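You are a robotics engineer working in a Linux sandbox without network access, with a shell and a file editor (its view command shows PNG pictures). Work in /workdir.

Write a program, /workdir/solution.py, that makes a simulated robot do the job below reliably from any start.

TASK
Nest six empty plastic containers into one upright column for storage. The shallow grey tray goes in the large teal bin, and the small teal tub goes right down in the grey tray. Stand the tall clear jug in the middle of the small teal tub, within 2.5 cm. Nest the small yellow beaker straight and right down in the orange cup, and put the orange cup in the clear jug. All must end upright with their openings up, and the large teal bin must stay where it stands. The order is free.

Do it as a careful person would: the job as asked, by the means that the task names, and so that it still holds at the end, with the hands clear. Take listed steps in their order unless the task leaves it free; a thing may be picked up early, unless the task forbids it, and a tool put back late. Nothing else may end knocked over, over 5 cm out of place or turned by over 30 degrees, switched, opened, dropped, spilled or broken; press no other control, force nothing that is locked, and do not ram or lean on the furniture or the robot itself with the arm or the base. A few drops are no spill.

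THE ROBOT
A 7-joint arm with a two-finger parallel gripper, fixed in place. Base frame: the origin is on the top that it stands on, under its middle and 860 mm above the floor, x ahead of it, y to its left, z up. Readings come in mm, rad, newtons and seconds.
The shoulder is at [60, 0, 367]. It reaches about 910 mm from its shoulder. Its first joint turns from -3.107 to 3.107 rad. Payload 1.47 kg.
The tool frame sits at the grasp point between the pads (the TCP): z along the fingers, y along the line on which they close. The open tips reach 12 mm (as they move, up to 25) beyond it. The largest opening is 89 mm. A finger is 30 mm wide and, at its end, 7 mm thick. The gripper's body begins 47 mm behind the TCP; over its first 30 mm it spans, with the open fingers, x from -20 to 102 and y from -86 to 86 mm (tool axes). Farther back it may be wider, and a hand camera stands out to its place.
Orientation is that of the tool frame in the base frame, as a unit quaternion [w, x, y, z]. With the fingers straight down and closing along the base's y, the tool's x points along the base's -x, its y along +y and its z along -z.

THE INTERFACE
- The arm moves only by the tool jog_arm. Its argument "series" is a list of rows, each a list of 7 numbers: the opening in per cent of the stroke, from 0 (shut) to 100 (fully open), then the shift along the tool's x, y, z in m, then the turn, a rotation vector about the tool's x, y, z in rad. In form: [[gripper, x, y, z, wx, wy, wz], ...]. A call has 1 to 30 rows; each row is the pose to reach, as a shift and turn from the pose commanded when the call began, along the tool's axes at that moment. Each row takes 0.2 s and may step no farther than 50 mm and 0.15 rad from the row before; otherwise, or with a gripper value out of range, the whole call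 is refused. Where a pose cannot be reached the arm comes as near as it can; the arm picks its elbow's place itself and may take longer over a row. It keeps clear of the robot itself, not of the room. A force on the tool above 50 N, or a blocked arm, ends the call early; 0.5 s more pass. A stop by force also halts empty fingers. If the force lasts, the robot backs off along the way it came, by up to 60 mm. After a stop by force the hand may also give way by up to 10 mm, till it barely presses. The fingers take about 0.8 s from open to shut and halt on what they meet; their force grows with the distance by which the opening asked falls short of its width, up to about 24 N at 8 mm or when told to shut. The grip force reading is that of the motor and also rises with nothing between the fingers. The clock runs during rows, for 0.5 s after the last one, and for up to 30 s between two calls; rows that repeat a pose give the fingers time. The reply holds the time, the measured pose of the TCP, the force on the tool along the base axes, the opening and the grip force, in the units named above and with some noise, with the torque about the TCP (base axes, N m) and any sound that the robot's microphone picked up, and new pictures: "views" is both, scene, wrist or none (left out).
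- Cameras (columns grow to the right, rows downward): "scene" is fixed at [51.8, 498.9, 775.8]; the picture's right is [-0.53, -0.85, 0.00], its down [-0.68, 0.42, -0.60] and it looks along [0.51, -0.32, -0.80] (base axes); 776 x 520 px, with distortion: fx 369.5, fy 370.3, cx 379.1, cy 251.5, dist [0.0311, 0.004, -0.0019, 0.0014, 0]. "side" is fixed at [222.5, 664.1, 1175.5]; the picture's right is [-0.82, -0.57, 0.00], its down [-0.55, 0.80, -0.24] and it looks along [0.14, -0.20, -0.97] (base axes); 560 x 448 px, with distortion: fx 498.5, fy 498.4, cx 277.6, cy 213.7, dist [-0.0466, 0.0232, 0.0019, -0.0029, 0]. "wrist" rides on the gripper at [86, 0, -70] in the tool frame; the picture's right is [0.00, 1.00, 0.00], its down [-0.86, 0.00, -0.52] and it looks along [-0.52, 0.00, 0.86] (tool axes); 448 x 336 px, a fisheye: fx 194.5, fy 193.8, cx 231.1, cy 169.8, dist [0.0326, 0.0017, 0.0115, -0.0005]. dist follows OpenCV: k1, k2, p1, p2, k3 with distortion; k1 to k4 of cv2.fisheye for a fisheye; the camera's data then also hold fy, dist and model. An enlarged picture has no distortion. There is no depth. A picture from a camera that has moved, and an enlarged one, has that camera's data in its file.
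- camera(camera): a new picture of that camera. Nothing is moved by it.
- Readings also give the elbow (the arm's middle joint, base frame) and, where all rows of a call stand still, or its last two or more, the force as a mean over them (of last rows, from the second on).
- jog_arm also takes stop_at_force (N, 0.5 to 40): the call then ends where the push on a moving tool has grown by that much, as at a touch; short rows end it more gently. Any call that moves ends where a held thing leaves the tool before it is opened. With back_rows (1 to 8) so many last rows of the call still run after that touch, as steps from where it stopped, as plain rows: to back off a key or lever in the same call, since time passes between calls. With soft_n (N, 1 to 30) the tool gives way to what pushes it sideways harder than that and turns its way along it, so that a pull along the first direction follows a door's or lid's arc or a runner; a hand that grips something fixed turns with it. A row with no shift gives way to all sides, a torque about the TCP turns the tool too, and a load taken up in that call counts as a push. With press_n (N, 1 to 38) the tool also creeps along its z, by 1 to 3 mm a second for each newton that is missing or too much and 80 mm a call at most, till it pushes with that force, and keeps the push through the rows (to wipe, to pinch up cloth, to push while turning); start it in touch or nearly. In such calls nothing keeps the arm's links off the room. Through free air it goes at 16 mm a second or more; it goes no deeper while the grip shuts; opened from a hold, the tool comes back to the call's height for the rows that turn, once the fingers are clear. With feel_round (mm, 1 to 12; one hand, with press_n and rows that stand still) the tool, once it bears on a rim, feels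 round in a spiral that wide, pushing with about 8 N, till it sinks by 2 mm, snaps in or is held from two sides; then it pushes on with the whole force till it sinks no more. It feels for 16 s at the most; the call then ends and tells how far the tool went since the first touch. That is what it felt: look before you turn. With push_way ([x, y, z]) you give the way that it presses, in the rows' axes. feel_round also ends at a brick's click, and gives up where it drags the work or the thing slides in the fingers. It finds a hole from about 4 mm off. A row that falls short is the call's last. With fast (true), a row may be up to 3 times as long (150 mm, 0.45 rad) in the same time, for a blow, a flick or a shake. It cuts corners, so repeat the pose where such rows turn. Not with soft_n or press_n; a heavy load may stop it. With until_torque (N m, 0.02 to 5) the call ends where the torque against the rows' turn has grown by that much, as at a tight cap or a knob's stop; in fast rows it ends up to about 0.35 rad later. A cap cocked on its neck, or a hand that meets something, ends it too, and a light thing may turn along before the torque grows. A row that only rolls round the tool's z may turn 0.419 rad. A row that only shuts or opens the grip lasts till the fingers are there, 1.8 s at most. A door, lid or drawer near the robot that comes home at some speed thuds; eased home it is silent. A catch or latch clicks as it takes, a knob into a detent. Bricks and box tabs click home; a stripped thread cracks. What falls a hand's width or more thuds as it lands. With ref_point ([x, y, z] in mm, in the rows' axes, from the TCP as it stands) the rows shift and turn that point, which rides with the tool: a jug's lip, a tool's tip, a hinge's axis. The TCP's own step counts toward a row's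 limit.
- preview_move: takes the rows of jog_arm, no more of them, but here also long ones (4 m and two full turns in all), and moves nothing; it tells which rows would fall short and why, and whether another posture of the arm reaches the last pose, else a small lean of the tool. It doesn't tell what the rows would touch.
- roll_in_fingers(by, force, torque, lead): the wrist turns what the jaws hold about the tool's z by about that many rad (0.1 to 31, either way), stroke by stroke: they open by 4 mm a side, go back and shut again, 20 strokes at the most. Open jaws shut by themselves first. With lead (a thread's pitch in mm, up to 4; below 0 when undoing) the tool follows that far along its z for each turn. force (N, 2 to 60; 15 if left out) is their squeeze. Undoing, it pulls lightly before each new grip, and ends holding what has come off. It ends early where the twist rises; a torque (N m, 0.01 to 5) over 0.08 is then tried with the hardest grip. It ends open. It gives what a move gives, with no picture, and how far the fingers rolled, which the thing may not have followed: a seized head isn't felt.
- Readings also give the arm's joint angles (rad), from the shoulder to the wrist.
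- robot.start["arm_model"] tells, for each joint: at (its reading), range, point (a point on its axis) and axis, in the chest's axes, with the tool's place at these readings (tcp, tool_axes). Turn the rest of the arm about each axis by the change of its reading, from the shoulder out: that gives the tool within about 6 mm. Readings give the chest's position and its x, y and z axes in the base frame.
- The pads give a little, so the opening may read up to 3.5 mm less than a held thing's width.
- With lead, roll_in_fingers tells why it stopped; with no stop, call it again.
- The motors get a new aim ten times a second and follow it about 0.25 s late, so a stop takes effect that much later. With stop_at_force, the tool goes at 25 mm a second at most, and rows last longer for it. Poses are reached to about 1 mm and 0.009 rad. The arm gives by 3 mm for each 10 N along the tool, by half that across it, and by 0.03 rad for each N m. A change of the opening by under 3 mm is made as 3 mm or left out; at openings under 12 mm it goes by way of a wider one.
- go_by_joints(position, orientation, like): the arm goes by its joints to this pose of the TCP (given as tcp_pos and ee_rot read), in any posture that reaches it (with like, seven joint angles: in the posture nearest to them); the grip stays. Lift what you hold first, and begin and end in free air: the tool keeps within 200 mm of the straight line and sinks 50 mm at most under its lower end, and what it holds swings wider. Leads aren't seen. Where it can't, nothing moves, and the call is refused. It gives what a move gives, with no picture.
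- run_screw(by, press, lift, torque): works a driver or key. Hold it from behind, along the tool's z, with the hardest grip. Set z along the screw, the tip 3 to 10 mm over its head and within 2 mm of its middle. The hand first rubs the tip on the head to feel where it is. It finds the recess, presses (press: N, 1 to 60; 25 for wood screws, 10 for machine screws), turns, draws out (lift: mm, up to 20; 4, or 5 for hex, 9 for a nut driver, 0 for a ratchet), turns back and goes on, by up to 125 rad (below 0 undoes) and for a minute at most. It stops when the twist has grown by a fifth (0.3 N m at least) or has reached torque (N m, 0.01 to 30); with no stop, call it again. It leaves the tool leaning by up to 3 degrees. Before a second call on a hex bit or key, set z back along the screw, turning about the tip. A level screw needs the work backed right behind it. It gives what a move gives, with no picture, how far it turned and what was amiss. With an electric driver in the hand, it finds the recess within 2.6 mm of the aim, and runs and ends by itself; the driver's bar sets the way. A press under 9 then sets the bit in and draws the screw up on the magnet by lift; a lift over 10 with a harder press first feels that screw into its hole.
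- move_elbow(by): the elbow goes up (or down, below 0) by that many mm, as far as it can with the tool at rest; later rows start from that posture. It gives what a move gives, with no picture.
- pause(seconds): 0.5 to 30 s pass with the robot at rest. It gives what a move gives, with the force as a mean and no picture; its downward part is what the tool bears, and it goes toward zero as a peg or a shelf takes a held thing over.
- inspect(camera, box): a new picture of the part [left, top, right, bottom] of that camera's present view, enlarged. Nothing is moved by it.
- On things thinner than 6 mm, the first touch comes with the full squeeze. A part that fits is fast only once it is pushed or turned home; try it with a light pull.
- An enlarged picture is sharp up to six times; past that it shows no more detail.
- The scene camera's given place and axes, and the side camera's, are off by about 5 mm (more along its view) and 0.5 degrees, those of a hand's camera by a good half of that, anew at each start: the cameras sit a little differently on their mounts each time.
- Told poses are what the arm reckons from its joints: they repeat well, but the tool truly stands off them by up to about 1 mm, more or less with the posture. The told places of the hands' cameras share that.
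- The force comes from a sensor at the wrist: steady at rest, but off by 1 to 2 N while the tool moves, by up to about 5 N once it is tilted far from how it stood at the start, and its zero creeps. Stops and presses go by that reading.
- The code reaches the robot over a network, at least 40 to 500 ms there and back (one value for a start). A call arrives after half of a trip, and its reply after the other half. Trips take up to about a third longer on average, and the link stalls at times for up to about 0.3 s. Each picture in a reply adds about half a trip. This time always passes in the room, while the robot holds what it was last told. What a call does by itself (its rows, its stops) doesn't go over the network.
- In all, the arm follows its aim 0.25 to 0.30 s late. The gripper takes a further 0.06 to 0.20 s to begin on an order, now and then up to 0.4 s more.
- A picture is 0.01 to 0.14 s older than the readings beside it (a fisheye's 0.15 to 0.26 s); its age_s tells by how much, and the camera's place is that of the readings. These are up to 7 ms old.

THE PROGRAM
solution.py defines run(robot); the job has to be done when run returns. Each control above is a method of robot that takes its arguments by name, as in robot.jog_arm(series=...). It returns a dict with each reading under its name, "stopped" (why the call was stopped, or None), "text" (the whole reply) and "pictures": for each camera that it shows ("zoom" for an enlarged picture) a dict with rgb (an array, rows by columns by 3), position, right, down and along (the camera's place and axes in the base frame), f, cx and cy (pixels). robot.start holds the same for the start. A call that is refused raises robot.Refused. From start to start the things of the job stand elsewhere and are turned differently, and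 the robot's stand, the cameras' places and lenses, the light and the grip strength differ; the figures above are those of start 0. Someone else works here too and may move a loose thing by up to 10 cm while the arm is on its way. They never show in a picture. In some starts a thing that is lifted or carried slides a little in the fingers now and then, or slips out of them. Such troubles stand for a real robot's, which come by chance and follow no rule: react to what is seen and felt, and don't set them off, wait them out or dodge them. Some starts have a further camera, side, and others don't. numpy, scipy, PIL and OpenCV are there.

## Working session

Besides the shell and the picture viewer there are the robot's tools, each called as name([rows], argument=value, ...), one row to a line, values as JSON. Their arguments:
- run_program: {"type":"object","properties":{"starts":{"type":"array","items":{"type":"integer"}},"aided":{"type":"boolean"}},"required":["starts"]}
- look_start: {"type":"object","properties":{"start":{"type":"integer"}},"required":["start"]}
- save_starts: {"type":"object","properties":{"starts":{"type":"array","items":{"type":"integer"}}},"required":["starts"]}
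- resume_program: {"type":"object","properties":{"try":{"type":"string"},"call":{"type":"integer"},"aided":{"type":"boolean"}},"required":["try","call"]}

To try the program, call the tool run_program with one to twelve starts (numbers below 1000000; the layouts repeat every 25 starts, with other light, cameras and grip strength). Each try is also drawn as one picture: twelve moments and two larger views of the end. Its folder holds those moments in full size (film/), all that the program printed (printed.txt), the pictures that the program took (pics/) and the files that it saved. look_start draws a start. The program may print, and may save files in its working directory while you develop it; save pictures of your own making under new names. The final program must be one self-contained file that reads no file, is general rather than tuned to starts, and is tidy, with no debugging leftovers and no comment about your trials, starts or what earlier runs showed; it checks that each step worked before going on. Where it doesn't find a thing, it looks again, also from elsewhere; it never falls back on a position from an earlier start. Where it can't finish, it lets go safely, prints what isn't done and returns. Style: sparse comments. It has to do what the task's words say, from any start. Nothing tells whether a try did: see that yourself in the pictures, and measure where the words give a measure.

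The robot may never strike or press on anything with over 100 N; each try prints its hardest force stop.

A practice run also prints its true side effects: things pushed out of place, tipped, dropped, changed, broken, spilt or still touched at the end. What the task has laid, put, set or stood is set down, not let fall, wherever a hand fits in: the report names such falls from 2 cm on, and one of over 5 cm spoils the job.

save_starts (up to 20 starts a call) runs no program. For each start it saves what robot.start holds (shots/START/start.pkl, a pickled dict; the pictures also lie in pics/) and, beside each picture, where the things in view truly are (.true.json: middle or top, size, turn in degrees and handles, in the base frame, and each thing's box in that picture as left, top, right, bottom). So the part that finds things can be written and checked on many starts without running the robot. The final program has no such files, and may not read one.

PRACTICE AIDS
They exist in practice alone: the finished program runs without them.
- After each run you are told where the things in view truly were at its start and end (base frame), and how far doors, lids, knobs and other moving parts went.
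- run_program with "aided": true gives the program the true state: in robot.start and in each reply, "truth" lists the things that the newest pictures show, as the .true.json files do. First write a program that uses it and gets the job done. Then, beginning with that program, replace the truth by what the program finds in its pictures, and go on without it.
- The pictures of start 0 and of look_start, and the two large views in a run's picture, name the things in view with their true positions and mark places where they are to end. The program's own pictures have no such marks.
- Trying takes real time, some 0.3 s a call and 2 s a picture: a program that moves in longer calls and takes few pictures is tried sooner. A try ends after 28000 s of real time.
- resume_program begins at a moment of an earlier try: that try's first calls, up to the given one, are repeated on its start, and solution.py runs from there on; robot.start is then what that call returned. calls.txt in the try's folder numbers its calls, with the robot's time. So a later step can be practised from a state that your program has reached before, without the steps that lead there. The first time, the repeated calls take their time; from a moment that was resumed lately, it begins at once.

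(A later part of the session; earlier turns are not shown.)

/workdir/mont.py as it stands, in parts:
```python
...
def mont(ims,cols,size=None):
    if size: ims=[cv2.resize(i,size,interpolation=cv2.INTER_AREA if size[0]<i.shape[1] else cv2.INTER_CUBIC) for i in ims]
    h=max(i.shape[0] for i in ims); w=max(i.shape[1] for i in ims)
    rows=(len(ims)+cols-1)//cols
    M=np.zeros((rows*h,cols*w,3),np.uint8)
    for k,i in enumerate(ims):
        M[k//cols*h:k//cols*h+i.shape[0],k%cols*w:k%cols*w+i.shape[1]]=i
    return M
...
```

```bash
cd /workdir && cat src/b_plan.py src/d_arm.py
```

```text
# ---------------------------------------------------------------- planning

class Grip:
    """A way to take a container: the tool's pose as it shuts, and its pose in the container's frame."""

    def __init__(self, tool, hold, cost):
        self.tool, self.hold, self.cost = tool, hold, cost


# Per container: the opening to approach with, the widths of a good grip, and the opening to let go with.
JAWS = {
    "beaker": (78, (54, 62), 65),
    "cup": (27, (5, 17), 18),
    "jug": (32, (1.5, 9), 16),
    "tub": (30, (1.5, 5.5), 12),
    "tray": (36, (1.5, 5.5), 12),
}
DEPTH = {"beaker": 10.0, "cup": 14.0, "jug": 32.0, "tub": 20.0, "tray": 27.0}
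TILTS = np.array([0, 4, -4, 8, -8, 14, -14, 21, -21, 28, -28, 35, -35]) * DEG
TURNS = np.arange(0, 360, 15) * DEG


def fingers(depth, tilt, width, flip=0):
    """The tool with its tips this far below a rim, tilted about the line on which they close."""
    return shift(z=-depth) @ turn(y=tilt) @ turn(z=flip * np.pi) @ FINGERS_DOWN @ shift(z=-tip(width))


def strain(tool):
    if not reachable(tool):
        return np.inf
    d = wrist_distance(tool)
    return 0.5 * (roll(tool) / (90 * DEG)) ** 2 + (max(0, d - 615) / 17) ** 2 + (max(0, 165 - d) / 20) ** 2


def crowding(gap, wanted):
    return np.inf if gap < 0.3 else 12 * (max(0, wanted - gap) / wanted) ** 2


def grips(name, T):
    shape, depth = SHAPES[name], DEPTH[name]
    if name == "beaker":
        for tilt in TILTS:
            hold = shift(z=shape.height) @ fingers(depth, tilt, 58)
            for yaw in TURNS:
                yield Grip(T @ turn(z=yaw) @ hold, hold, (tilt / (8 * DEG)) ** 2)
    elif shape.round:
        radius = 28.5 if name == "cup" else shape.corner - 3
        for tilt, flip in product(TILTS, (0, 1)):
            hold = shift(0, -radius, shape.height) @ turn(x=TAPER) @ fingers(depth, tilt, 5, flip)
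            for yaw in TURNS:
                yield Grip(T @ turn(z=yaw) @ hold, hold, (tilt / ((5 if name == "cup" else 12) * DEG)) ** 2)
    else:
        # A leaning hand tips the box up on its near edge as it shuts, which adds reach.
        for k, s, flip, tilt, lean in product(range(4), (0, 15, -15, 30, -30, 45, -45), (0, 1), TILTS[::2].tolist()
                                              + (-TILTS[2::2]).tolist(), np.arange(0, 31, 5) * DEG):
            foot = turn(z=k * np.pi / 2) @ shift(s, shape.half[1 - k % 2] - WALL / 2)
            deep = depth - 15 * np.sin(abs(tilt)) * (0.3 if name == "tray" else 0.6)
            upright = shift(z=shape.height) @ fingers(deep, tilt, WALL, flip)
            tipped = shift(y=(deep / 2 - shape.height) * np.sin(lean)) @ turn(x=-lean)
            cost = (s / 25) ** 2 + (tilt / (16 * DEG)) ** 2 + (lean / (12 * DEG)) ** 2
            yield Grip(T @ foot @ tipped @ upright, foot @ upright, cost)


def lowest_in_jug(hold):
    """The lowest pose of the held cup in the jug's frame, leaning so that the hand follows it in."""
    points = np.vstack([SHAPES["cup"].surface, apply(hold, hand_points(JAWS["cup"][2]))])
    points = points[points[:, 2] < 200]
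    jug, options = SHAPES["jug"], []
    for lean, side in product((8, 10, 12), range(-4, 8)):
        T = shift(0, side, 80) @ turn(x=-lean * DEG) @ shift(z=-40)
        placed, drop = apply(T, points), 0
        while (gap := jug.distance(placed - [0, 0, drop + 1]).min()) > 1.2:
            drop += max(1, int(gap - 1.2))
        options.append((drop, -abs(side - 3), shift(z=-drop) @ T))
    return max(options, key=lambda option: option[:2])[2]


def seats(name, into, hold, poses):
    """Poses in which the held container may be let go, each with a cost."""
    floor = poses[into] @ shift(z=FLOOR)
    if name == "tray":
        for u, v, flip in product(range(-42, 43, 7), (0, 6, -6, 12, -12), (0, np.pi)):
            T = floor @ shift(u, v) @ turn(z=flip)
            yield T, (u / 40) ** 2 + (v / 9) ** 2 + max(0, polar(T)[0] - 680) / 20
    elif name == "tub":
        for flip in (0, np.pi):
            yield floor @ turn(z=flip), 0.0
    else:
        inner = shift(z=FLOOR)
        if name == "cup":
            inner = lowest_in_jug(hold)
        elif name == "beaker":
            lowest = apply(hold, hand_points(58))[:, 2].min()
            inner = shift(z=max(FLOOR, SHAPES["cup"].height - lowest))
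        for yaw in TURNS:
            yield poses[into] @ turn(z=yaw) @ inner, 0.0


def best_seat(name, into, hold, poses, near=None):
    """The cheapest seat, as (cost, pose of the container); near favours a tool pose close to that one."""
    snug = name in ("cup", "beaker")
    others = {n: T for n, T in poses.items() if n != name and not (snug and n == into)}
    ranked = []
    for T, cost in seats(name, into, hold, poses):
        cost += strain(T @ hold) + strain(shift(z=70) @ T @ hold)
        if near is not None:
            cost += 0.3 * (roll(T @ hold) - roll(near)) ** 2
        ranked.append((cost, T))
    best = (np.inf, None)
    for cost, T in sorted(ranked, key=lambda entry: entry[0]):
        if cost >= best[0]:
            break
        cost += crowding(hand_clearance(T @ hold, JAWS[name][2], others), 14 if snug else 8)
        if cost < best[0]:
            best = (cost, T)
    return best


def best_grip(name, into, poses, failed):
    """The cheapest grip that also lets the container be seated; failed ones are avoided."""
    others = {n: T for n, T in poses.items() if n != name and not holds(name, n, poses)}
    ranked = []
    for grip in grips(name, poses[name]):
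        grip.cost += strain(grip.tool)
        if grip.cost < np.inf:
            near = [apart(grip.tool, tool) for tool in failed]
            grip.cost += 6 * sum(d < 25 and angle < 0.4 for d, angle in near)
            ranked.append(grip)
    best, best_cost, seat_costs = None, np.inf, {}
    for grip in sorted(ranked, key=lambda g: g.cost):
        if grip.cost >= best_cost:
            break
        cost = grip.cost + crowding(hand_clearance(grip.tool, JAWS[name][0], others), 14)
        cost += crowding(hand_clearance(grip.tool, JAWS[name][0], {name: poses[name]}), 5)
        if cost >= best_cost:
            continue
        key = grip.hold.round(3).tobytes()
        if key not in seat_costs:
            seat_costs[key] = best_seat(name, into, grip.hold, poses)[0]
        if cost + seat_costs[key] < best_cost:
            best, best_cost = grip, cost + seat_costs[key]
    return best


def holds(outer, inner, poses):
    """Whether one container stands within another, directly or not."""
    if outer == inner or outer not in poses or inner not in poses:
        return False
    local = (inv(poses[outer]) @ poses[inner])[:3, 3]
    return SHAPES[inner].span < SHAPES[outer].span and SHAPES[outer].outside(local) < -15 and -8 < local[2] < 40


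def route(start, start_roll, goal, height):
    """Three legs, up, across and down, that swing round the base at no less than this height."""
    def parts(T, rolled):
        r, azimuth = polar(T)
        level = T @ FINGERS_DOWN
        swing = rotvec(turn(z=-heading(level)) @ level)
        return np.array([r, azimuth, T[2, 3], rolled, swing[0], swing[1]])

    def build(r, azimuth, z, rolled, sx, sy):
        out = np.array([np.cos(azimuth), np.sin(azimuth), 0])
        T = turn(z=azimuth + rolled) @ turn(sx, sy) @ FINGERS_DOWN
        T[:3, 3] = SHOULDER * [1, 1, 0] + r * out + [0, 0, z]
        for _ in range(100):
            d = wrist_distance(T)
            if WRIST_RANGE[0] - 3 <= d <= WRIST_RANGE[1] + 3:
                break
            T[:3, 3] += out * (2 if d < WRIST_RANGE[0] else -2)
        return T

    a, b = parts(start, start_roll), parts(goal, roll(goal))
    over_a, over_b = a.copy(), b.copy()
    over_a[2], over_b[2] = max(a[2], height), max(b[2], height)
    legs = []
    for p, q in ((a, over_a), (over_a, over_b), (over_b, b)):
        size = np.abs((q - p) * [1, max(p[0], q[0]), 1, 150, 250, 250]).max()
        if size > 0.01:
            legs.append([build(*(p + (q - p) * t)) for t in np.linspace(0, 1, int(size / 20) + 2)[1:]])
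    return legs


def safe_route(start, start_roll, goal, points, poses, least_height=0.0):
    """The lowest route on which these points, which ride with the tool, stay clear."""
    def gap(T):
        placed = apply(T, points)
        return min(clearance(placed, poses), placed[:, 2].min() - 5)

    wanted = min(25.0, gap(start) - 2, gap(goal) - 2)
    lowest = max(least_height, min(start[2, 3], goal[2, 3]))
    for height in np.arange(lowest, 480, 15):
        legs = route(start, start_roll, goal, height)
        way = [T for leg in legs for T in leg]
        if all(gap(T) >= (wanted if min(level_gap(T, start), level_gap(T, goal)) < 30 else 25) for T in way):
            return legs
    raise Trouble("there is no clear way")


def level_gap(A, B):
    return np.linalg.norm((A - B)[:2, 3]) + 100 * apart(A, B)[1]


def viewpoint(name, T, poses, rolled=0.0, further=0.0):
    """A tool pose from which the hand's camera sees the container's rim from above, past the fingers."""
    shape = SHAPES[name]
    rim = apply(T, np.array([0, 0, shape.height]))
    out = turn(z=polar(T)[1])
    size = shape.span + further
    options = []
    for distance in (max(210, 2.6 * size) + extra for extra in (0, 40, 80, 140)):
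        spread = np.arctan(size / distance)
        for tilt, aside in product(np.arange(-30, 46, 5) * DEG, np.arange(4, 37, 4) * DEG):
            tool = out @ turn(y=-tilt) @ turn(z=rolled) @ FINGERS_DOWN
            sight = tool[:3, :3] @ [-np.sin(aside), 0, np.cos(aside)]
            tool[:3, 3] = rim - distance * sight - tool[:3, :3] @ [86, 0, -70]
            cost = (np.arccos(-sight[2]) / (15 * DEG)) ** 2 + distance / 60 + (tilt / (30 * DEG)) ** 2
            cost += (max(0, aside + spread - 38 * DEG) + 3 * max(0, spread - aside - 15 * DEG)) / (4 * DEG)
            options.append((cost + strain(tool), tool))
    for cost, tool in sorted(options, key=lambda option: option[0]):
        if cost < np.inf and tool[2, 3] > 195 and hand_clearance(tool, STROKE, poses) > 30:
            return tool
    raise Trouble(f"the {name} cannot be viewed")


# ---------------------------------------------------------------- the arm

class Dropped(Trouble):
    """The held container left the fingers."""


class Arm:
    def __init__(self, robot):
        self.robot = robot
        self.reading = robot.start
        self.aim = self.pose
        self.opening = STROKE
        self.holding = False

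    @property
    def pose(self):
        w, x, y, z = self.reading["ee_rot"]
        T = shift(*self.reading["tcp_pos"])
        T[:3, :3] = Rotation.from_quat([x, y, z, w]).as_matrix()
        return T

    @property
    def width(self):
        return self.reading["gripper_width"]

    @property
    def roll(self):
        """The hand's roll, on the side of the last joint's stop where that joint is now."""
        last = self.reading["joint angles"][6]
        return wrap(roll(self.aim) + last) - last

    def send(self, poses, **options):
        """Runs through the poses, one a row; returns why the arm stopped early, if it did."""
        for first in range(0, len(poses), 30):
            part, back = poses[first:first + 30], inv(self.aim)
            rows = [[100 * self.opening / STROKE, *((back @ T)[:3, 3] / 1000), *rotvec(back @ T)] for T in part]
            self.reading = self.robot.jog_arm(series=np.array(rows).tolist(), **options)
            stopped = self.reading["stopped"]
            # Rows count from the commanded pose, which is only known through the measured one.
            off, angle = apart(part[-1], self.pose)
            self.aim = blend(part[-1], self.pose, 1 if stopped or off > 4 or angle > 0.04 else 0.3)
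            if self.holding and (self.width < 1 or "left the tool" in (stopped or "")):
                raise Dropped("it slipped out of the fingers")
            if stopped:
                return stopped
        return None

    def follow(self, legs, step=40.0):
        """Follows each leg with a soft start and stop, at up to step mm a row."""
        rows, here = [], self.aim
        for leg in legs:
            way = [here] + leg
            lengths = [max(d / step, angle / (0.0033 * step), 1e-6) for d, angle in map(apart, way, way[1:])]
            marks = np.concatenate([[0], np.cumsum(lengths)])
            speeds = [0.25, 0.6] + [1.0] * max(0, int(np.ceil(marks[-1] - 1.7))) + [0.6, 0.25]
            for s in np.cumsum(speeds) / sum(speeds) * marks[-1]:
                k = min(np.searchsorted(marks, s, "right"), len(way) - 1) - 1
                rows.append(blend(way[k], way[k + 1], (s - marks[k]) / lengths[k]))
            here = leg[-1]
        stopped = self.send(rows + [here])
        if stopped:
            raise Trouble(stopped)
        off, angle = apart(here, self.pose)
        if off > 5 or angle > 0.05:
            raise Trouble("the arm fell short")

    def move(self, goal, step=25.0):
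        self.follow([[goal]], step)

    def feel(self, goal, step=4.0, force=4.0):
        """Goes straight to the goal, unless it touches something first; returns whether it did."""
        off, angle = apart(self.aim, goal)
        count = int(max(off / step, angle / 0.03)) + 1
        way = [blend(self.aim, goal, k / count) for k in range(1, count + 1)]
        return self.send(way, stop_at_force=force) is not None

    def jaws(self, opening):
        self.opening = float(np.clip(opening, 0, STROKE))
        self.send([self.aim] * 2)


def blend(A, B, t):
    T = A @ turn(*(t * rotvec(inv(A) @ B)))
    T[:3, 3] = (1 - t) * A[:3, 3] + t * B[:3, 3]
    return T
```

```bash
cd /workdir && cat src/x_aided.py build_aided.sh lib0.py mont.py plantest.py
```

```text
import pickle, traceback
TRUE={'bin':'room caddy','tray':'lotion tray','tub':'capsule tub','jug':'litre jug','cup':'measuring cup','beaker':'small beaker'}
from lib_project import project
class Job:
    def __init__(s,robot):
        s.robot=robot; s.arm=Arm(robot); s.poses={}; s.truth={}; s.log=[]; s.hold=None; s.held=None; s.failed=[]
        s.take(robot.start)
        s.poses={n:s.true(n) for n in SHAPES}
    def take(s,o):
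        for t in o.get('truth') or []:
            if 'size' in t: s.truth[t['name']]=t
    def true(s,n):
        t=s.truth[TRUE[n]]; return shift(*t['centre'])@turn(z=t['yaw']*DEG)@shift(z=-t['size'][2]/2)
    def snap(s,tag,cam='wrist',box=None):
        o=s.robot.camera(camera=cam) if box is None else s.robot.inspect(camera=cam,box=box)
        s.take(o); c=list(o['pictures'].values())[0]
        meta={k:v for k,v in c.items() if k!='rgb'}
        s.log.append(dict(tag=tag,cam=cam,meta=meta,png=cv2.imencode('.png',c['rgb'])[1],truth=o.get('truth'),tool=s.arm.pose,width=s.arm.width,poses=dict(s.poses),held=s.held,hold=s.hold))
        return c
    def say(s,*a):
        print('%.0f'%s.arm.reading['time'],*a,file=open('say.txt','a'))
        if a[0] in('TROUBLE','MOVED','   then'): print('%.0f'%s.arm.reading['time'],*a)
    def tr(s,n):
        t=s.truth[TRUE[n]]; return '%s %s y%d t%d'%(n,t['centre'],t['yaw'],t['tilt'])
    def travel(s,goal,least=0):
        pts=hand_points(round(s.arm.width)); ob=dict(s.poses)
        if s.held:
            pts=np.vstack([pts,apply(inv(s.hold),SHAPES[s.held].surface)])
            ob={n:T for n,T in ob.items() if n not in s.load}
        s.arm.follow(safe_route(s.arm.aim,s.arm.roll,goal,pts,ob,least),32 if s.held else 42)
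    def zoom(s,n,tag):
        c=dict(s.robot.start['pictures']['wrist']); T=s.arm.pose; D=T@inv(Arm(s.robot).pose)
        c['position']=apply(D,c['position'])
        for k in('right','down','along'): c[k]=D[:3,:3]@c[k]
        uv=project(c,apply(s.poses[n],SHAPES[n].surface)); lo=uv.min(0)-18; hi=uv.max(0)+18
        s.snap(tag,box=[int(max(0,lo[0])),int(max(0,lo[1])),int(min(448,hi[0])),int(min(336,hi[1]))])
    def refresh(s,n,tag):
        T=s.true(n); d=np.linalg.norm((T-s.poses[n])[:2,3]); s.poses[n]=T
        if d>5: s.say('MOVED',n,'%.0f'%d,tag,s.tr(n))
        return d
    def look(s,n,rolled=0):
        for _ in range(3):
            s.arm.opening=STROKE
            s.travel(viewpoint(n,s.poses[n],s.poses,rolled),200); s.zoom(n,'look '+n)
            if s.refresh(n,'look')<15: return
    def nest(s,name,into):
        s.look(into); s.look(name); arm=s.arm
        g=best_grip(name,into,s.poses,s.failed)
        if g is None: raise Trouble('no grip')
        s.say(name,'grip cost %.1f roll %.0f slant %.0f wd %.0f'%(g.cost,roll(g.tool)/DEG,slant(g.tool@FINGERS_DOWN)/DEG,wrist_distance(g.tool)),np.round(g.hold[:3,3]),'holdslant %.0f'%(slant(g.hold@FINGERS_DOWN)/DEG))
        arm.opening=JAWS[name][0]
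        s.travel(shift(z=DEPTH[name]+22)@g.tool,190); s.snap('hover '+name)
        if s.refresh(name,'hover')>4: arm.move(shift(z=80)@arm.aim); raise Trouble('moved')
        if arm.feel(g.tool,5): s.failed.append(g.tool); arm.move(shift(z=80)@arm.aim); raise Trouble('touch on the way down')
        arm.jaws(0); s.say('shut',arm.width,arm.reading['wrist_force'],arm.reading['torque'])
        if not JAWS[name][1][0]<arm.width<JAWS[name][1][1]:
            arm.jaws(JAWS[name][0]); arm.move(shift(z=80)@arm.aim); raise Trouble('bad width')
        s.load=[name]+[n for n in s.poses if holds(name,n,s.poses)]
        s.held=name; s.hold=g.hold; arm.holding=True
        arm.move(shift(z=25)@arm.aim,12); s.snap('lifted '+name); s.inhand(name)
        for k in range(4):
            cost,T=best_seat(name,into,s.hold,s.poses,arm.aim)
            if T is None: raise Trouble('no seat')
            low=apply(T,SHAPES[name].surface)[:,2].min()
            top=max(apply(s.poses[n],np.array([0,0,SHAPES[n].height]))[2] for n in s.poses if n==into or holds(n,into,s.poses))
            up=top+14-low
            s.travel(shift(z=up)@T@s.hold); s.snap('over '+name); s.snap('over '+name,'scene')
            if s.inhand(name)<2.5 and s.refresh(into,'over')<3: break
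        s.say('seat cost %.1f roll %.0f wd %.0f'%(cost,roll(T@s.hold)/DEG,wrist_distance(T@s.hold)),np.round((inv(s.poses[into])@T)[:3,3]))
        goal=T@s.hold
        hit=arm.feel(shift(z=8)@goal,5)
        if not hit: hit=arm.feel(shift(z=-5)@goal,2,3)
        s.snap('down '+name); s.say('down',hit,np.round((arm.pose-goal)[:3,3],1),arm.reading['wrist_force'],arm.width,s.tr(name),s.tr(into))
        arm.holding=False; s.held=None
        arm.jaws(max(JAWS[name][2],arm.width+5)); s.snap('open '+name); s.say('open',arm.reading['wrist_force'],s.tr(name))
        arm.move(shift(z=25)@arm.aim,8); arm.move(shift(z=60)@arm.aim)
        s.snap('left '+name); s.say('left',s.tr(name),s.tr(into))
        for n in s.load+[into]: s.poses[n]=s.true(n)
    def inhand(s,name):
        h=SHAPES[name].height/2
        d=(inv(s.arm.pose)@s.true(name)@shift(z=h)-inv(s.hold)@shift(z=h))[:3,3]
        s.say('  inhand',np.round(d,1),s.arm.width,s.tr(name))
        s.hold=s.hold@shift(*-d); return np.linalg.norm(d)
def run(robot):
    j=Job(robot)
    try:
        az=polar(j.poses['tub'])[1]+0.1
        for r,z,tl in ((380,450,5),(600,430,25)):
            T=shift(60,0,0)@turn(z=az)@shift(r,0,z)@turn(y=-tl*DEG)@FINGERS_DOWN
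            j.travel(T); j.snap('survey')
        j.snap('survey','scene')
        for r in (-1.4,1.4): j.look('cup',r)
        for name,into in STEPS:
            for k in range(3):
                try: j.nest(name,into); break
                except Trouble as e:
                    j.snap('trouble'); j.snap('trouble','scene'); j.say('TROUBLE',name,e,j.arm.reading['tcp_pos'],j.arm.width,j.tr(name))
                    j.arm.holding=False; j.held=None; j.arm.move(shift(z=40)@j.arm.aim)
                    j.snap('trouble','scene'); j.say('   then',j.tr(name))
                    j.poses={n:j.true(n) for n in SHAPES}
                    if j.truth[TRUE[name]]['tilt']>8 or j.poses[name][2,3]<-20: return
        j.look('tub'); j.look('jug'); j.snap('end','scene')
    except Exception: traceback.print_exc(file=__import__('sys').stdout)
    finally: pickle.dump(j.log,open('log.pkl','wb'))
cd /workdir; (cat src/a_geom.py src/b_plan.py src/d_arm.py; sed -n '/^def project/,/^def zoom/p' lib0.py | sed '$d'; grep -v lib_project src/x_aided.py) > solution.py
import numpy as np, pickle
from scipy.spatial.transform import Rotation as Rot
def quat2R(q): return Rot.from_quat([q[1],q[2],q[3],q[0]]).as_matrix()
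def R2quat(R):
    q=Rot.from_matrix(R).as_quat(); return [float(q[3]),float(q[0]),float(q[1]),float(q[2])]
def rv(v): return Rot.from_rotvec(v).as_matrix()
DOWN=np.diag([-1.,1,-1])
def down(yaw): return rv([0,0,yaw])@DOWN
class A:
    def __init__(s,robot):
        s.r=robot; s.last=robot.start; s.g=100; s.truth={}; s.up(robot.start)
    def up(s,o):
        if 'tcp_pos' in o: s.last=o
        for t in o.get('truth') or []:
            if 'size' in t: s.truth[t['name']]=t
        return o
    @property
    def p(s): return np.array(s.last['tcp_pos'],float)
    @property
    def R(s): return quat2R(s.last['ee_rot'])
    def go(s,p,R=None,g=None,step=35,astep=0.12,**kw):
        if R is None: R=s.R
        if g is not None: s.g=g
        d=s.R.T@(np.array(p,float)-s.p); w=Rot.from_matrix(s.R.T@R).as_rotvec()
        n=int(max(1,np.ceil(np.linalg.norm(d)/step),np.ceil(np.linalg.norm(w)/astep)))
        if n>30:
            f=29/n; s.go(s.p+s.R@d*f,s.R@rv(w*f),step=step,astep=astep,**kw)
            if s.last['stopped']: return s.last
            return s.go(p,R,step=step,astep=astep,**kw)
        rows=[[float(s.g)]+[float(x) for x in d*k/n/1000]+[float(x) for x in w*k/n] for k in range(1,n+1)]
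        o=s.up(s.r.jog_arm(series=rows,**kw))
        if o['stopped']: print('STOP',o['stopped'])
        return o
    def grip(s,g,n=3):
        s.g=g; return s.up(s.r.jog_arm(series=[[float(g),0,0,0,0,0,0]]*n))
    def st(s,m=''):
        o=s.last; print(m,'t',o['time'],o['tcp_pos'],'F',o['wrist_force'],'T',o['torque'],'w',o['gripper_width'],'gf',o['grasp_force'])
def project(c,P):
    P=np.atleast_2d(P)-c['position']; x,y,z=P@c['right'],P@c['down'],P@c['along']
    k=c.get('dist'); fy=c.get('fy',c['f'])
    if c.get('model')=='fisheye':
        r=np.hypot(x,y)+1e-9; t=np.arctan2(r,z); d=t*(1+k[0]*t**2+k[1]*t**4+k[2]*t**6+k[3]*t**8)/r
        a,b=x*d,y*d
    else:
        a,b=x/z,y/z
        if k is not None:
            r=a*a+b*b; m=1+k[0]*r+k[1]*r*r+k[4]*r**3
            a,b=a*m+2*k[2]*a*b+k[3]*(r+2*a*a),b*m+k[2]*(r+2*b*b)+2*k[3]*a*b
    return np.stack([c['f']*a+c['cx'],fy*b+c['cy']],1)
def zoom(a,cam,c,P,rad):
    P=np.array(P,float)
    pts=P+rad*np.array([c['right'],-c['right'],c['down'],-c['down']])
    uv=project(c,pts); H,W=c['rgb'].shape[:2]
    box=[int(max(0,uv[:,0].min())),int(max(0,uv[:,1].min())),int(min(W,uv[:,0].max())),int(min(H,uv[:,1].max()))]
    o=a.up(a.r.inspect(camera=cam,box=box)); return o['pictures']['zoom']
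import sys,cv2,numpy as np
def mont(ims,cols,size=None):
    if size: ims=[cv2.resize(i,size,interpolation=cv2.INTER_AREA if size[0]<i.shape[1] else cv2.INTER_CUBIC) for i in ims]
    h=max(i.shape[0] for i in ims); w=max(i.shape[1] for i in ims)
    rows=(len(ims)+cols-1)//cols
    M=np.zeros((rows*h,cols*w,3),np.uint8)
    for k,i in enumerate(ims):
        M[k//cols*h:k//cols*h+i.shape[0],k%cols*w:k%cols*w+i.shape[1]]=i
    return M
if __name__=='__main__':
    out=sys.argv[1]; cols=int(sys.argv[2]); sc=float(sys.argv[3])
    ims=[]
    for f in sys.argv[4:]:
        i=cv2.imread(f); i=cv2.resize(i,None,fx=sc,fy=sc,interpolation=cv2.INTER_AREA if sc<1 else cv2.INTER_CUBIC)
        cv2.putText(i,f[-28:],(3,12),0,0.4,(255,0,255),1); ims.append(i)
    cv2.imwrite(out,mont(ims,cols))
import solution as S, pickle, json, glob, time, sys, numpy as np
from solution import *
TRUE={'bin':'room caddy','tray':'lotion tray','tub':'capsule tub','jug':'litre jug','cup':'measuring cup','beaker':'small beaker'}
for s in range(25):
    T={}
    for f in glob.glob(f'shots/{s}/pics/*.true.json'):
        for t in json.load(open(f))['things']: T[t['name']]=t
    poses={n:shift(*T[m]['centre'][:2])@turn(z=T[m]['yaw']*DEG) for n,m in TRUE.items()}
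    out='%2d'%s; t0=time.time()
    for name,into in STEPS:
        viewpoint(name,poses[name],poses); viewpoint(into,poses[into],poses)
        g=best_grip(name,into,poses,[])
        if g is None: out+=' NONE '+name; break
        c,Tt=best_seat(name,into,g.hold,poses,g.tool)
        oth={n:P for n,P in poses.items() if n!=name and not holds(name,n,poses)}
        out+=' | %s c%.0f+%.0f sl%.0f/%.0f r%.0f gap%.0f'%(name[:3],g.cost,c,slant(g.tool@FINGERS_DOWN)/DEG,slant(g.hold@FINGERS_DOWN)/DEG,roll(g.tool)/DEG,hand_clearance(g.tool,JAWS[name][0],oth))
        load=[n for n in poses if holds(name,n,poses)]
        if name in('beaker','cup'): Tt=poses[into]@shift(z=3)
        for n in load: poses[n]=Tt@inv(poses[name])@poses[n]
        poses[name]=Tt
    print(out,'%.1fs'%(time.time()-t0))
```

```bash
cd /workdir && cat > logs.py <<'EOF'
import pickle, glob, cv2, numpy as np
def load(path):
    L=pickle.load(open(path,'rb'))
    for e in L:
        e['c']=dict(e['meta']); e['c']['rgb']=cv2.imdecode(e['png'],1)
    return L
ALL=sorted(glob.glob('runs/00[78]_start*/log.pkl'),key=lambda p:int(p.split('start')[1].split('/')[0]))
EOF
python3 - <<'EOF'
import sys; sys.path.insert(0,'/workdir')
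import os; os.chdir('/workdir')
from logs import *
from mont import mont
L=load(ALL[0])
print(ALL)
print([(i,e['tag'],e['cam'],e['c']['rgb'].shape[:2]) for i,e in enumerate(L)])
print(L[0]['meta']); print(L[3]['meta'])
ims=[e['c']['rgb'][...,::-1] for e in L if e['tag'].startswith('look') or e['tag']=='survey' and e['cam']=='wrist']
cv2.imwrite('v/a.png',mont(ims[:16],4,(448,448)))
EOF
```

```text
['runs/008_start0/log.pkl', 'runs/007_start1/log.pkl', 'runs/008_start2/log.pkl', 'runs/008_start3/log.pkl', 'runs/008_start4/log.pkl', 'runs/008_start5/log.pkl', 'runs/007_start6/log.pkl', 'runs/008_start7/log.pkl', 'runs/008_start8/log.pkl', 'runs/008_start9/log.pkl', 'runs/008_start10/log.pkl', 'runs/008_start13/log.pkl']
[(0, 'survey', 'wrist', (336, 448)), (1, 'survey', 'wrist', (336, 448)), (2, 'survey', 'scene', (520, 776)), (3, 'look cup', 'wrist', (448, 448)), (4, 'look cup', 'wrist', (448, 448)), (5, 'look cup', 'wrist', (448, 448)), (6, 'look beaker', 'wrist', (448, 448)), (7, 'hover beaker', 'wrist', (336, 448)), (8, 'lifted beaker', 'wrist', (336, 448)), (9, 'over beaker', 'wrist', (336, 448)), (10, 'over beaker', 'scene', (520, 776)), (11, 'down beaker', 'wrist', (336, 448)), (12, 'open beaker', 'wrist', (336, 448)), (13, 'left beaker', 'wrist', (336, 448)), (14, 'look jug', 'wrist', (448, 448)), (15, 'look cup', 'wrist', (448, 448)), (16, 'hover cup', 'wrist', (336, 448)), (17, 'lifted cup', 'wrist', (336, 448)), (18, 'over cup', 'wrist', (336, 448)), (19, 'over cup', 'scene', (520, 776)), (20, 'down cup', 'wrist', (336, 448)), (21, 'open cup', 'wrist', (336, 448)), (22, 'left cup', 'wrist', (336, 448)), (23, 'look bin', 'wrist', (448, 448)), (24, 'look tray', 'wrist', (448, 448)), (25, 'hover tray', 'wrist', (336, 448)), (26, 'lifted tray', 'wrist', (336, 448)),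 (27, 'over tray', 'wrist', (336, 448)), (28, 'over tray', 'scene', (520, 776)), (29, 'over tray', 'wrist', (336, 448)), (30, 'over tray', 'scene', (520, 776)), (31, 'down tray', 'wrist', (336, 448)), (32, 'open tray', 'wrist', (336, 448)), (33, 'left tray', 'wrist', (336, 448)), (34, 'look tray', 'wrist', (448, 448)), (35, 'look tub', 'wrist', (448, 448)), (36, 'hover tub', 'wrist', (336, 448)), (37, 'trouble', 'wrist', (336, 448)), (38, 'trouble', 'scene', (520, 776)), (39, 'trouble', 'scene', (520, 776)), (40, 'look tray', 'wrist', (448, 448)), (41, 'look tub', 'wrist', (448, 448)), (42, 'hover tub', 'wrist', (336, 448)), (43, 'lifted tub', 'wrist', (336, 448)), (44, 'over tub', 'wrist', (336, 448)), (45, 'over tub', 'scene', (520, 776)), (46, 'over tub', 'wrist', (336, 448)), (47, 'over tub', 'scene', (520, 776)), (48, 'down tub', 'wrist', (336, 448)), (49, 'open tub', 'wrist', (336, 448)), (50, 'left tub', 'wrist', (336, 448)), (51, 'look tub', 'wrist', (448, 448)), (52, 'look jug', 'wrist', (448, 448)), (53, 'hover jug', 'wrist', (336, 448)), (54, 'lifted jug', 'wrist', (336, 448)), (55, 'over jug', 'wrist', (336, 448)), (56, 'over jug', 'scene', (520, 776)), (57, 'down jug', 'wrist', (336, 448)), (58, 'open jug', 'wrist', (336, 448)), (59, 'left jug', 'wrist', (336, 448)), (60, 'look tub', 'wrist', (448, 448)), (61, 'look jug', 'wrist', (448, 448)), (62, 'end', 'scene', (520, 776))]
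{'position': array([349.7, 357. , 527.7]), 'right': array([ 0.7774, -0.629 , -0.001 ]), 'down': array([-0.5637, -0.6973,  0.4429]), 'along': array([-0.2792, -0.3437, -0.8965]), 'f': 194.5, 'cx': 231.1, 'cy': 169.8, 'fy': 193.8, 'dist': array([ 0.0326,  0.0017,  0.0115, -0.0005]), 'model': 'fisheye', 'age_s': 0.192}
{'position': array([395.7, 216.4, 290.2]), 'right': array([-0.7098, -0.7044,  0.0017]), 'down': array([-0.6023,  0.6081,  0.5173]), 'along': array([-0.3655,  0.3662, -0.8558]), 'f': 648.7, 'cx': 226.5, 'cy': 593.1, 'age_s': 0.219}
```

View /workdir/v/a.png

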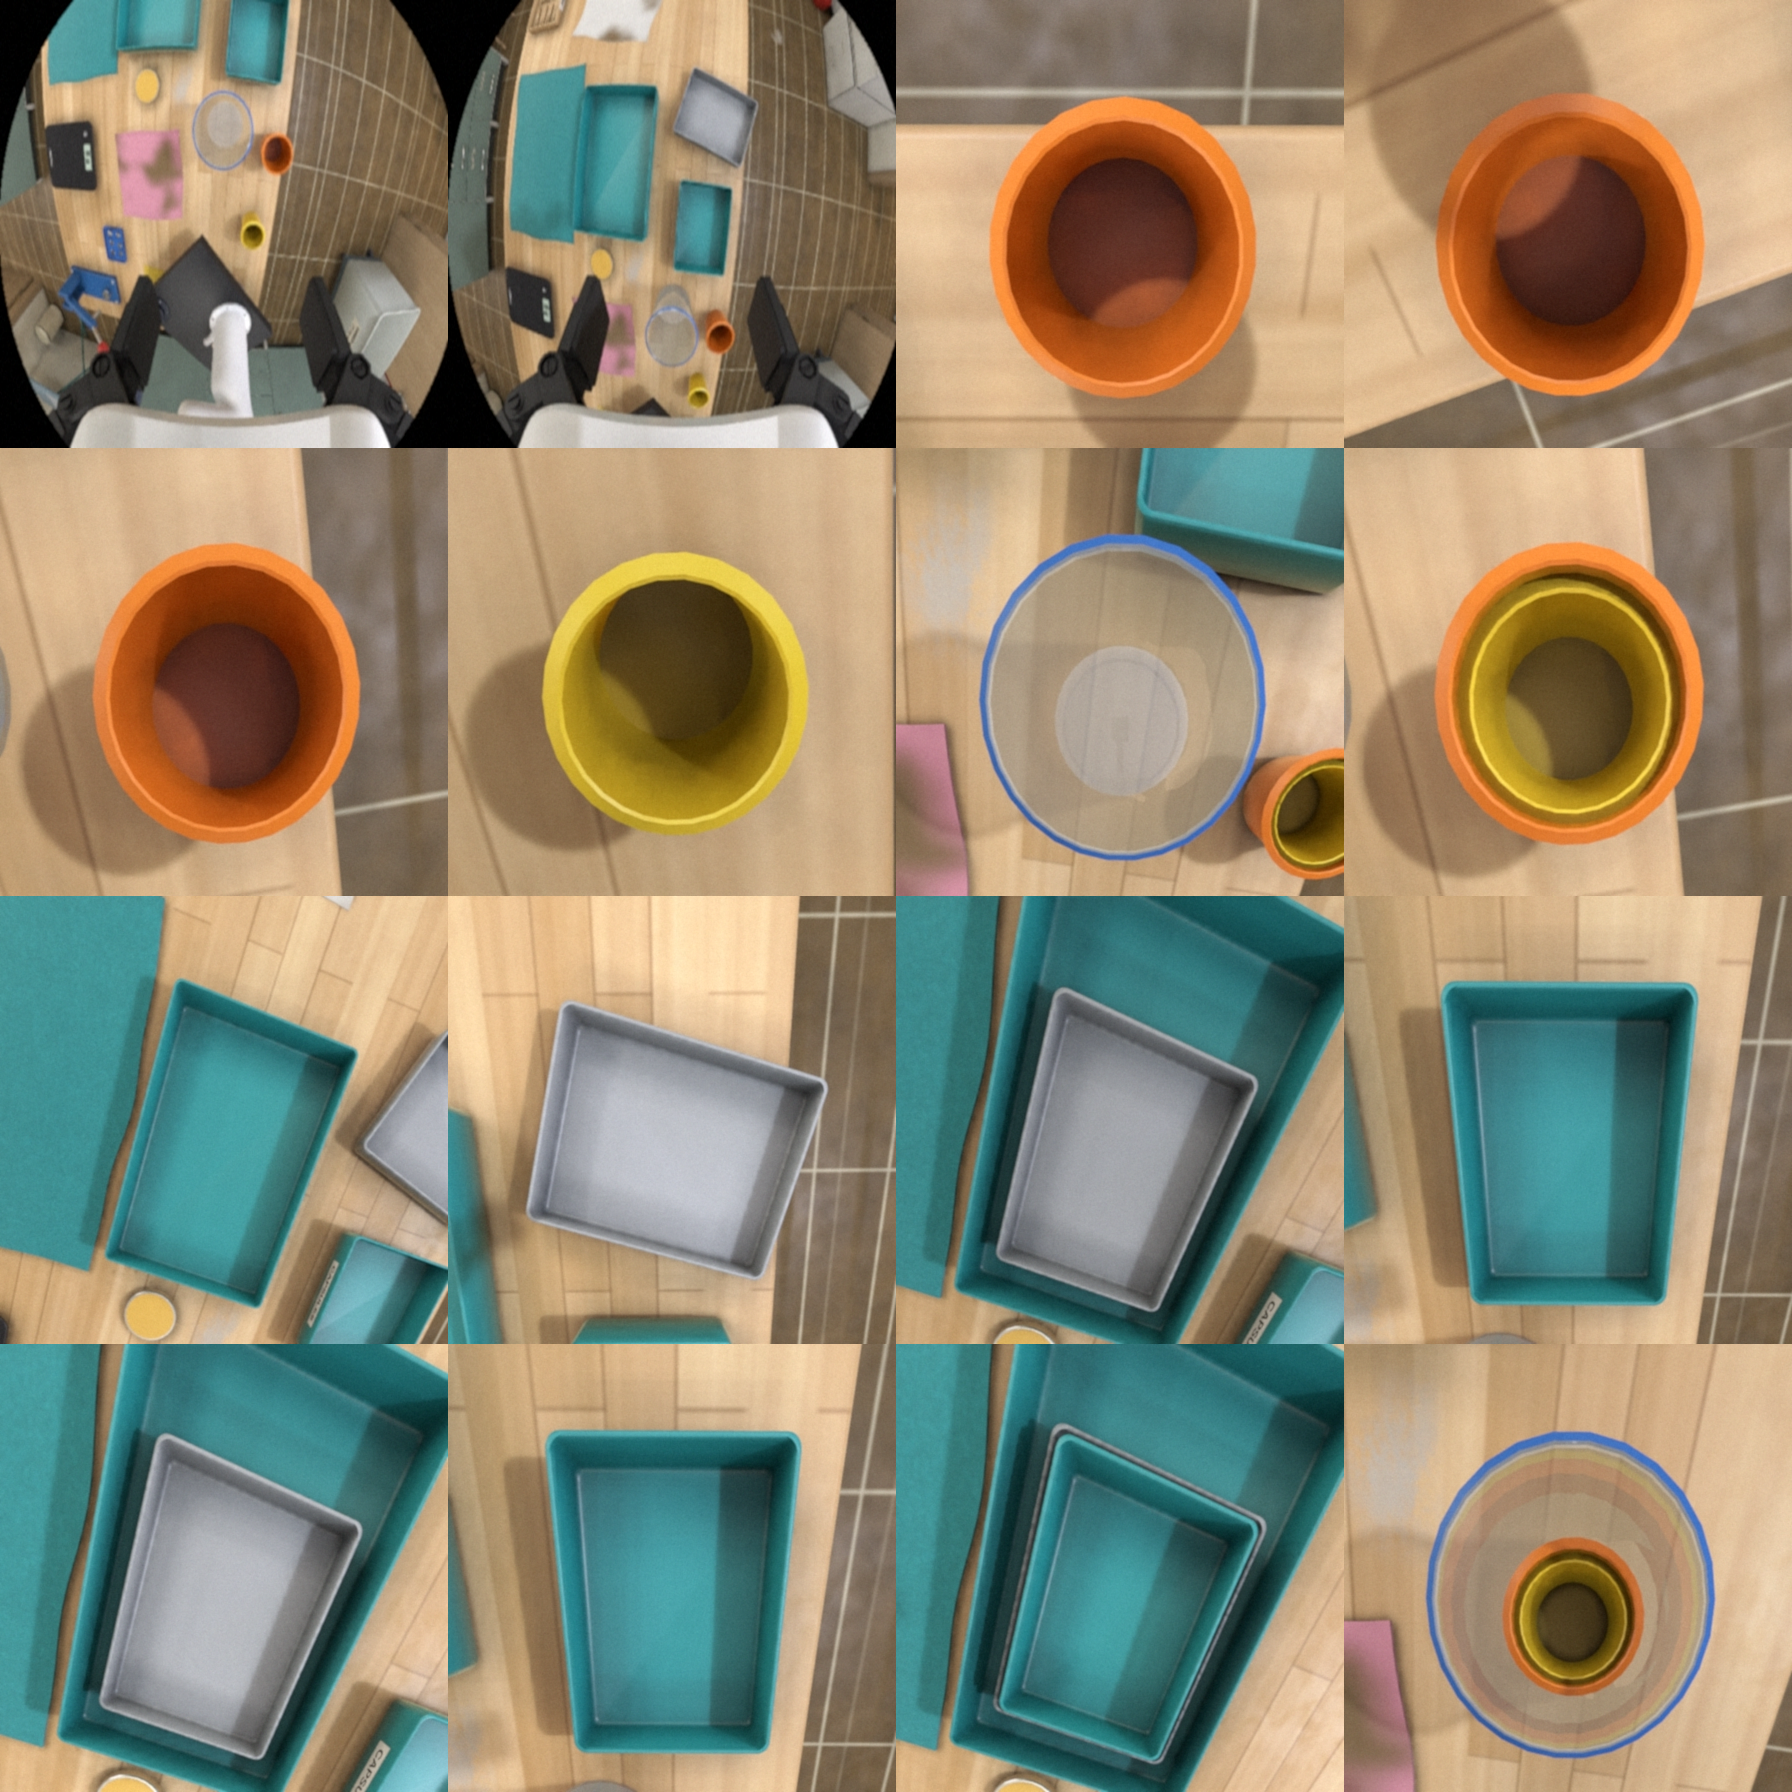

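```bash
cd /workdir && python3 - <<'EOF'
from logs import *
from mont import mont
L=load(ALL[0])
ims=[]
for e in L:
    if e['cam']=='wrist' and e['tag'].split()[0] in('hover','lifted','over','down'):
        i=e['c']['rgb'][...,::-1].copy(); cv2.putText(i,e['tag'],(3,14),0,0.5,(255,0,255),1); ims.append(i)
print(len(ims))
cv2.imwrite('v/a.png',mont(ims[:24],4))
EOF
```

```text
23
```

View /workdir/v/a.png

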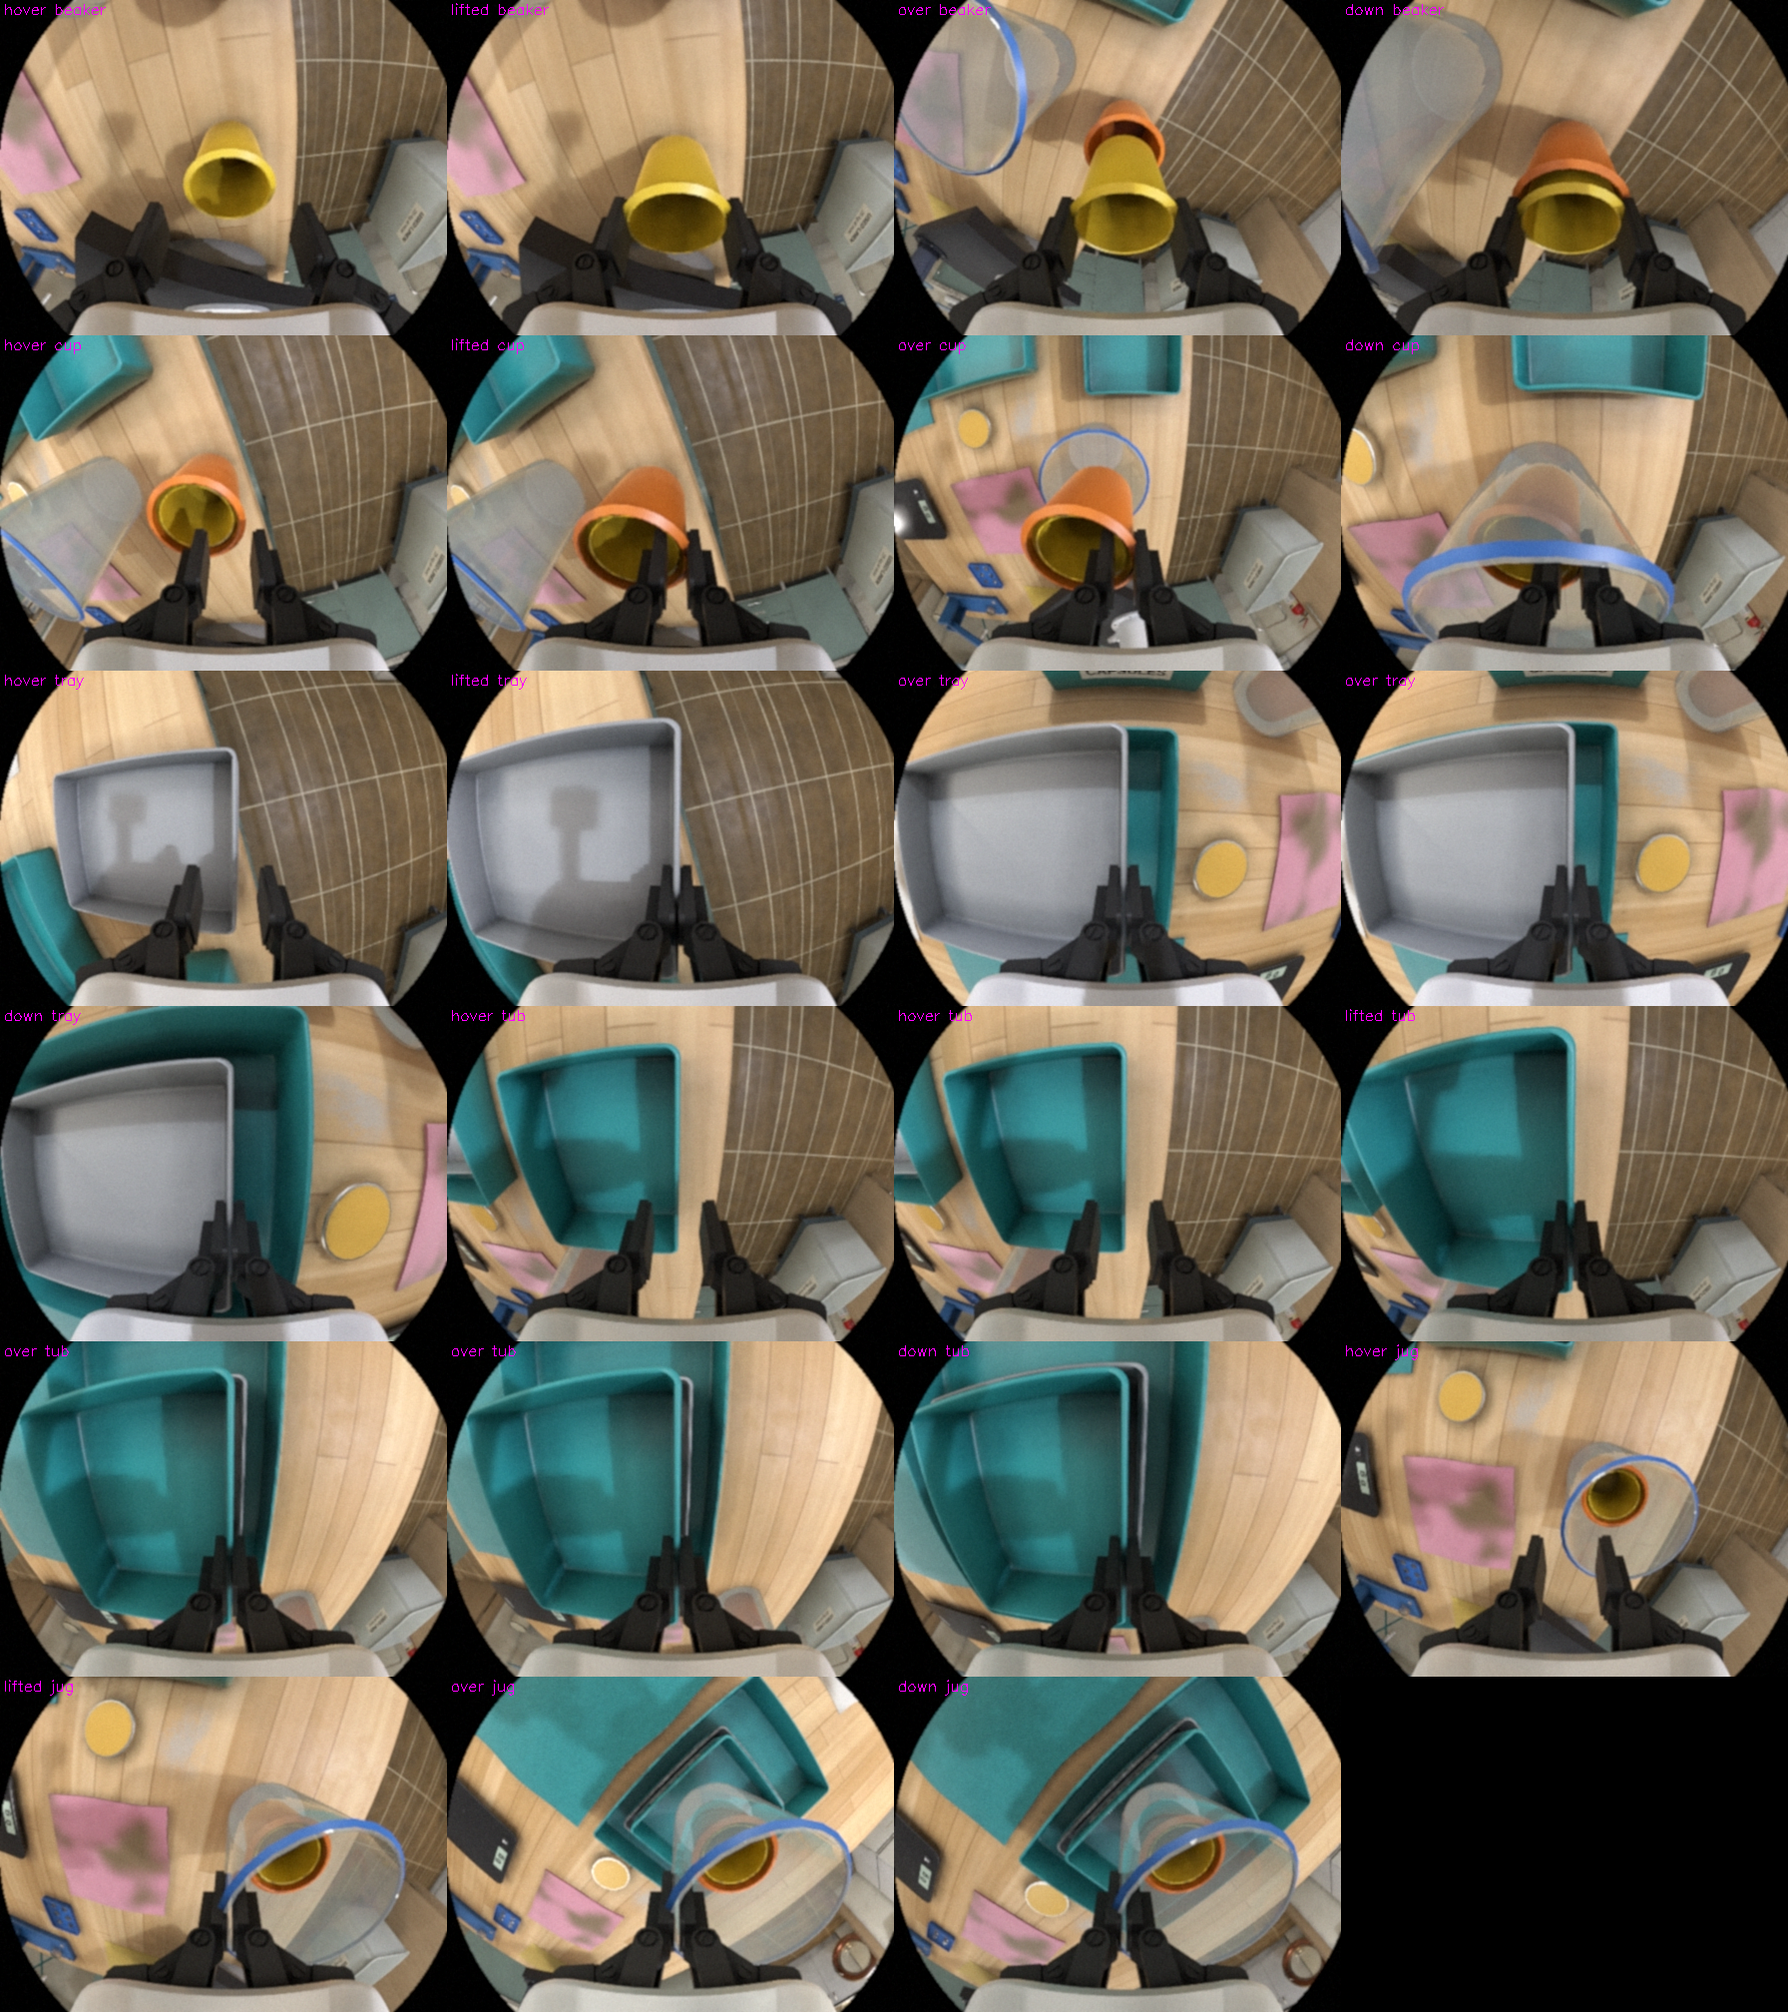

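```bash
cd /workdir && python3 - <<'EOF'
from logs import *
from mont import mont
ims=[]
for p in ALL:
    L=load(p)
    ims.append(L[1]['c']['rgb'][...,::-1])
for s in range(14,38,2):
    ims.append(cv2.imread(f'shots/{s}/pics/000_wrist.png'))
cv2.imwrite('v/a.png',mont(ims,4))
ims=[cv2.imread(f'shots/{s}/pics/000_scene.png') for s in range(0,40,2)]
cv2.imwrite('v/b.png',mont(ims,4,(480,322)))
EOF
```

```text
(no output)
```

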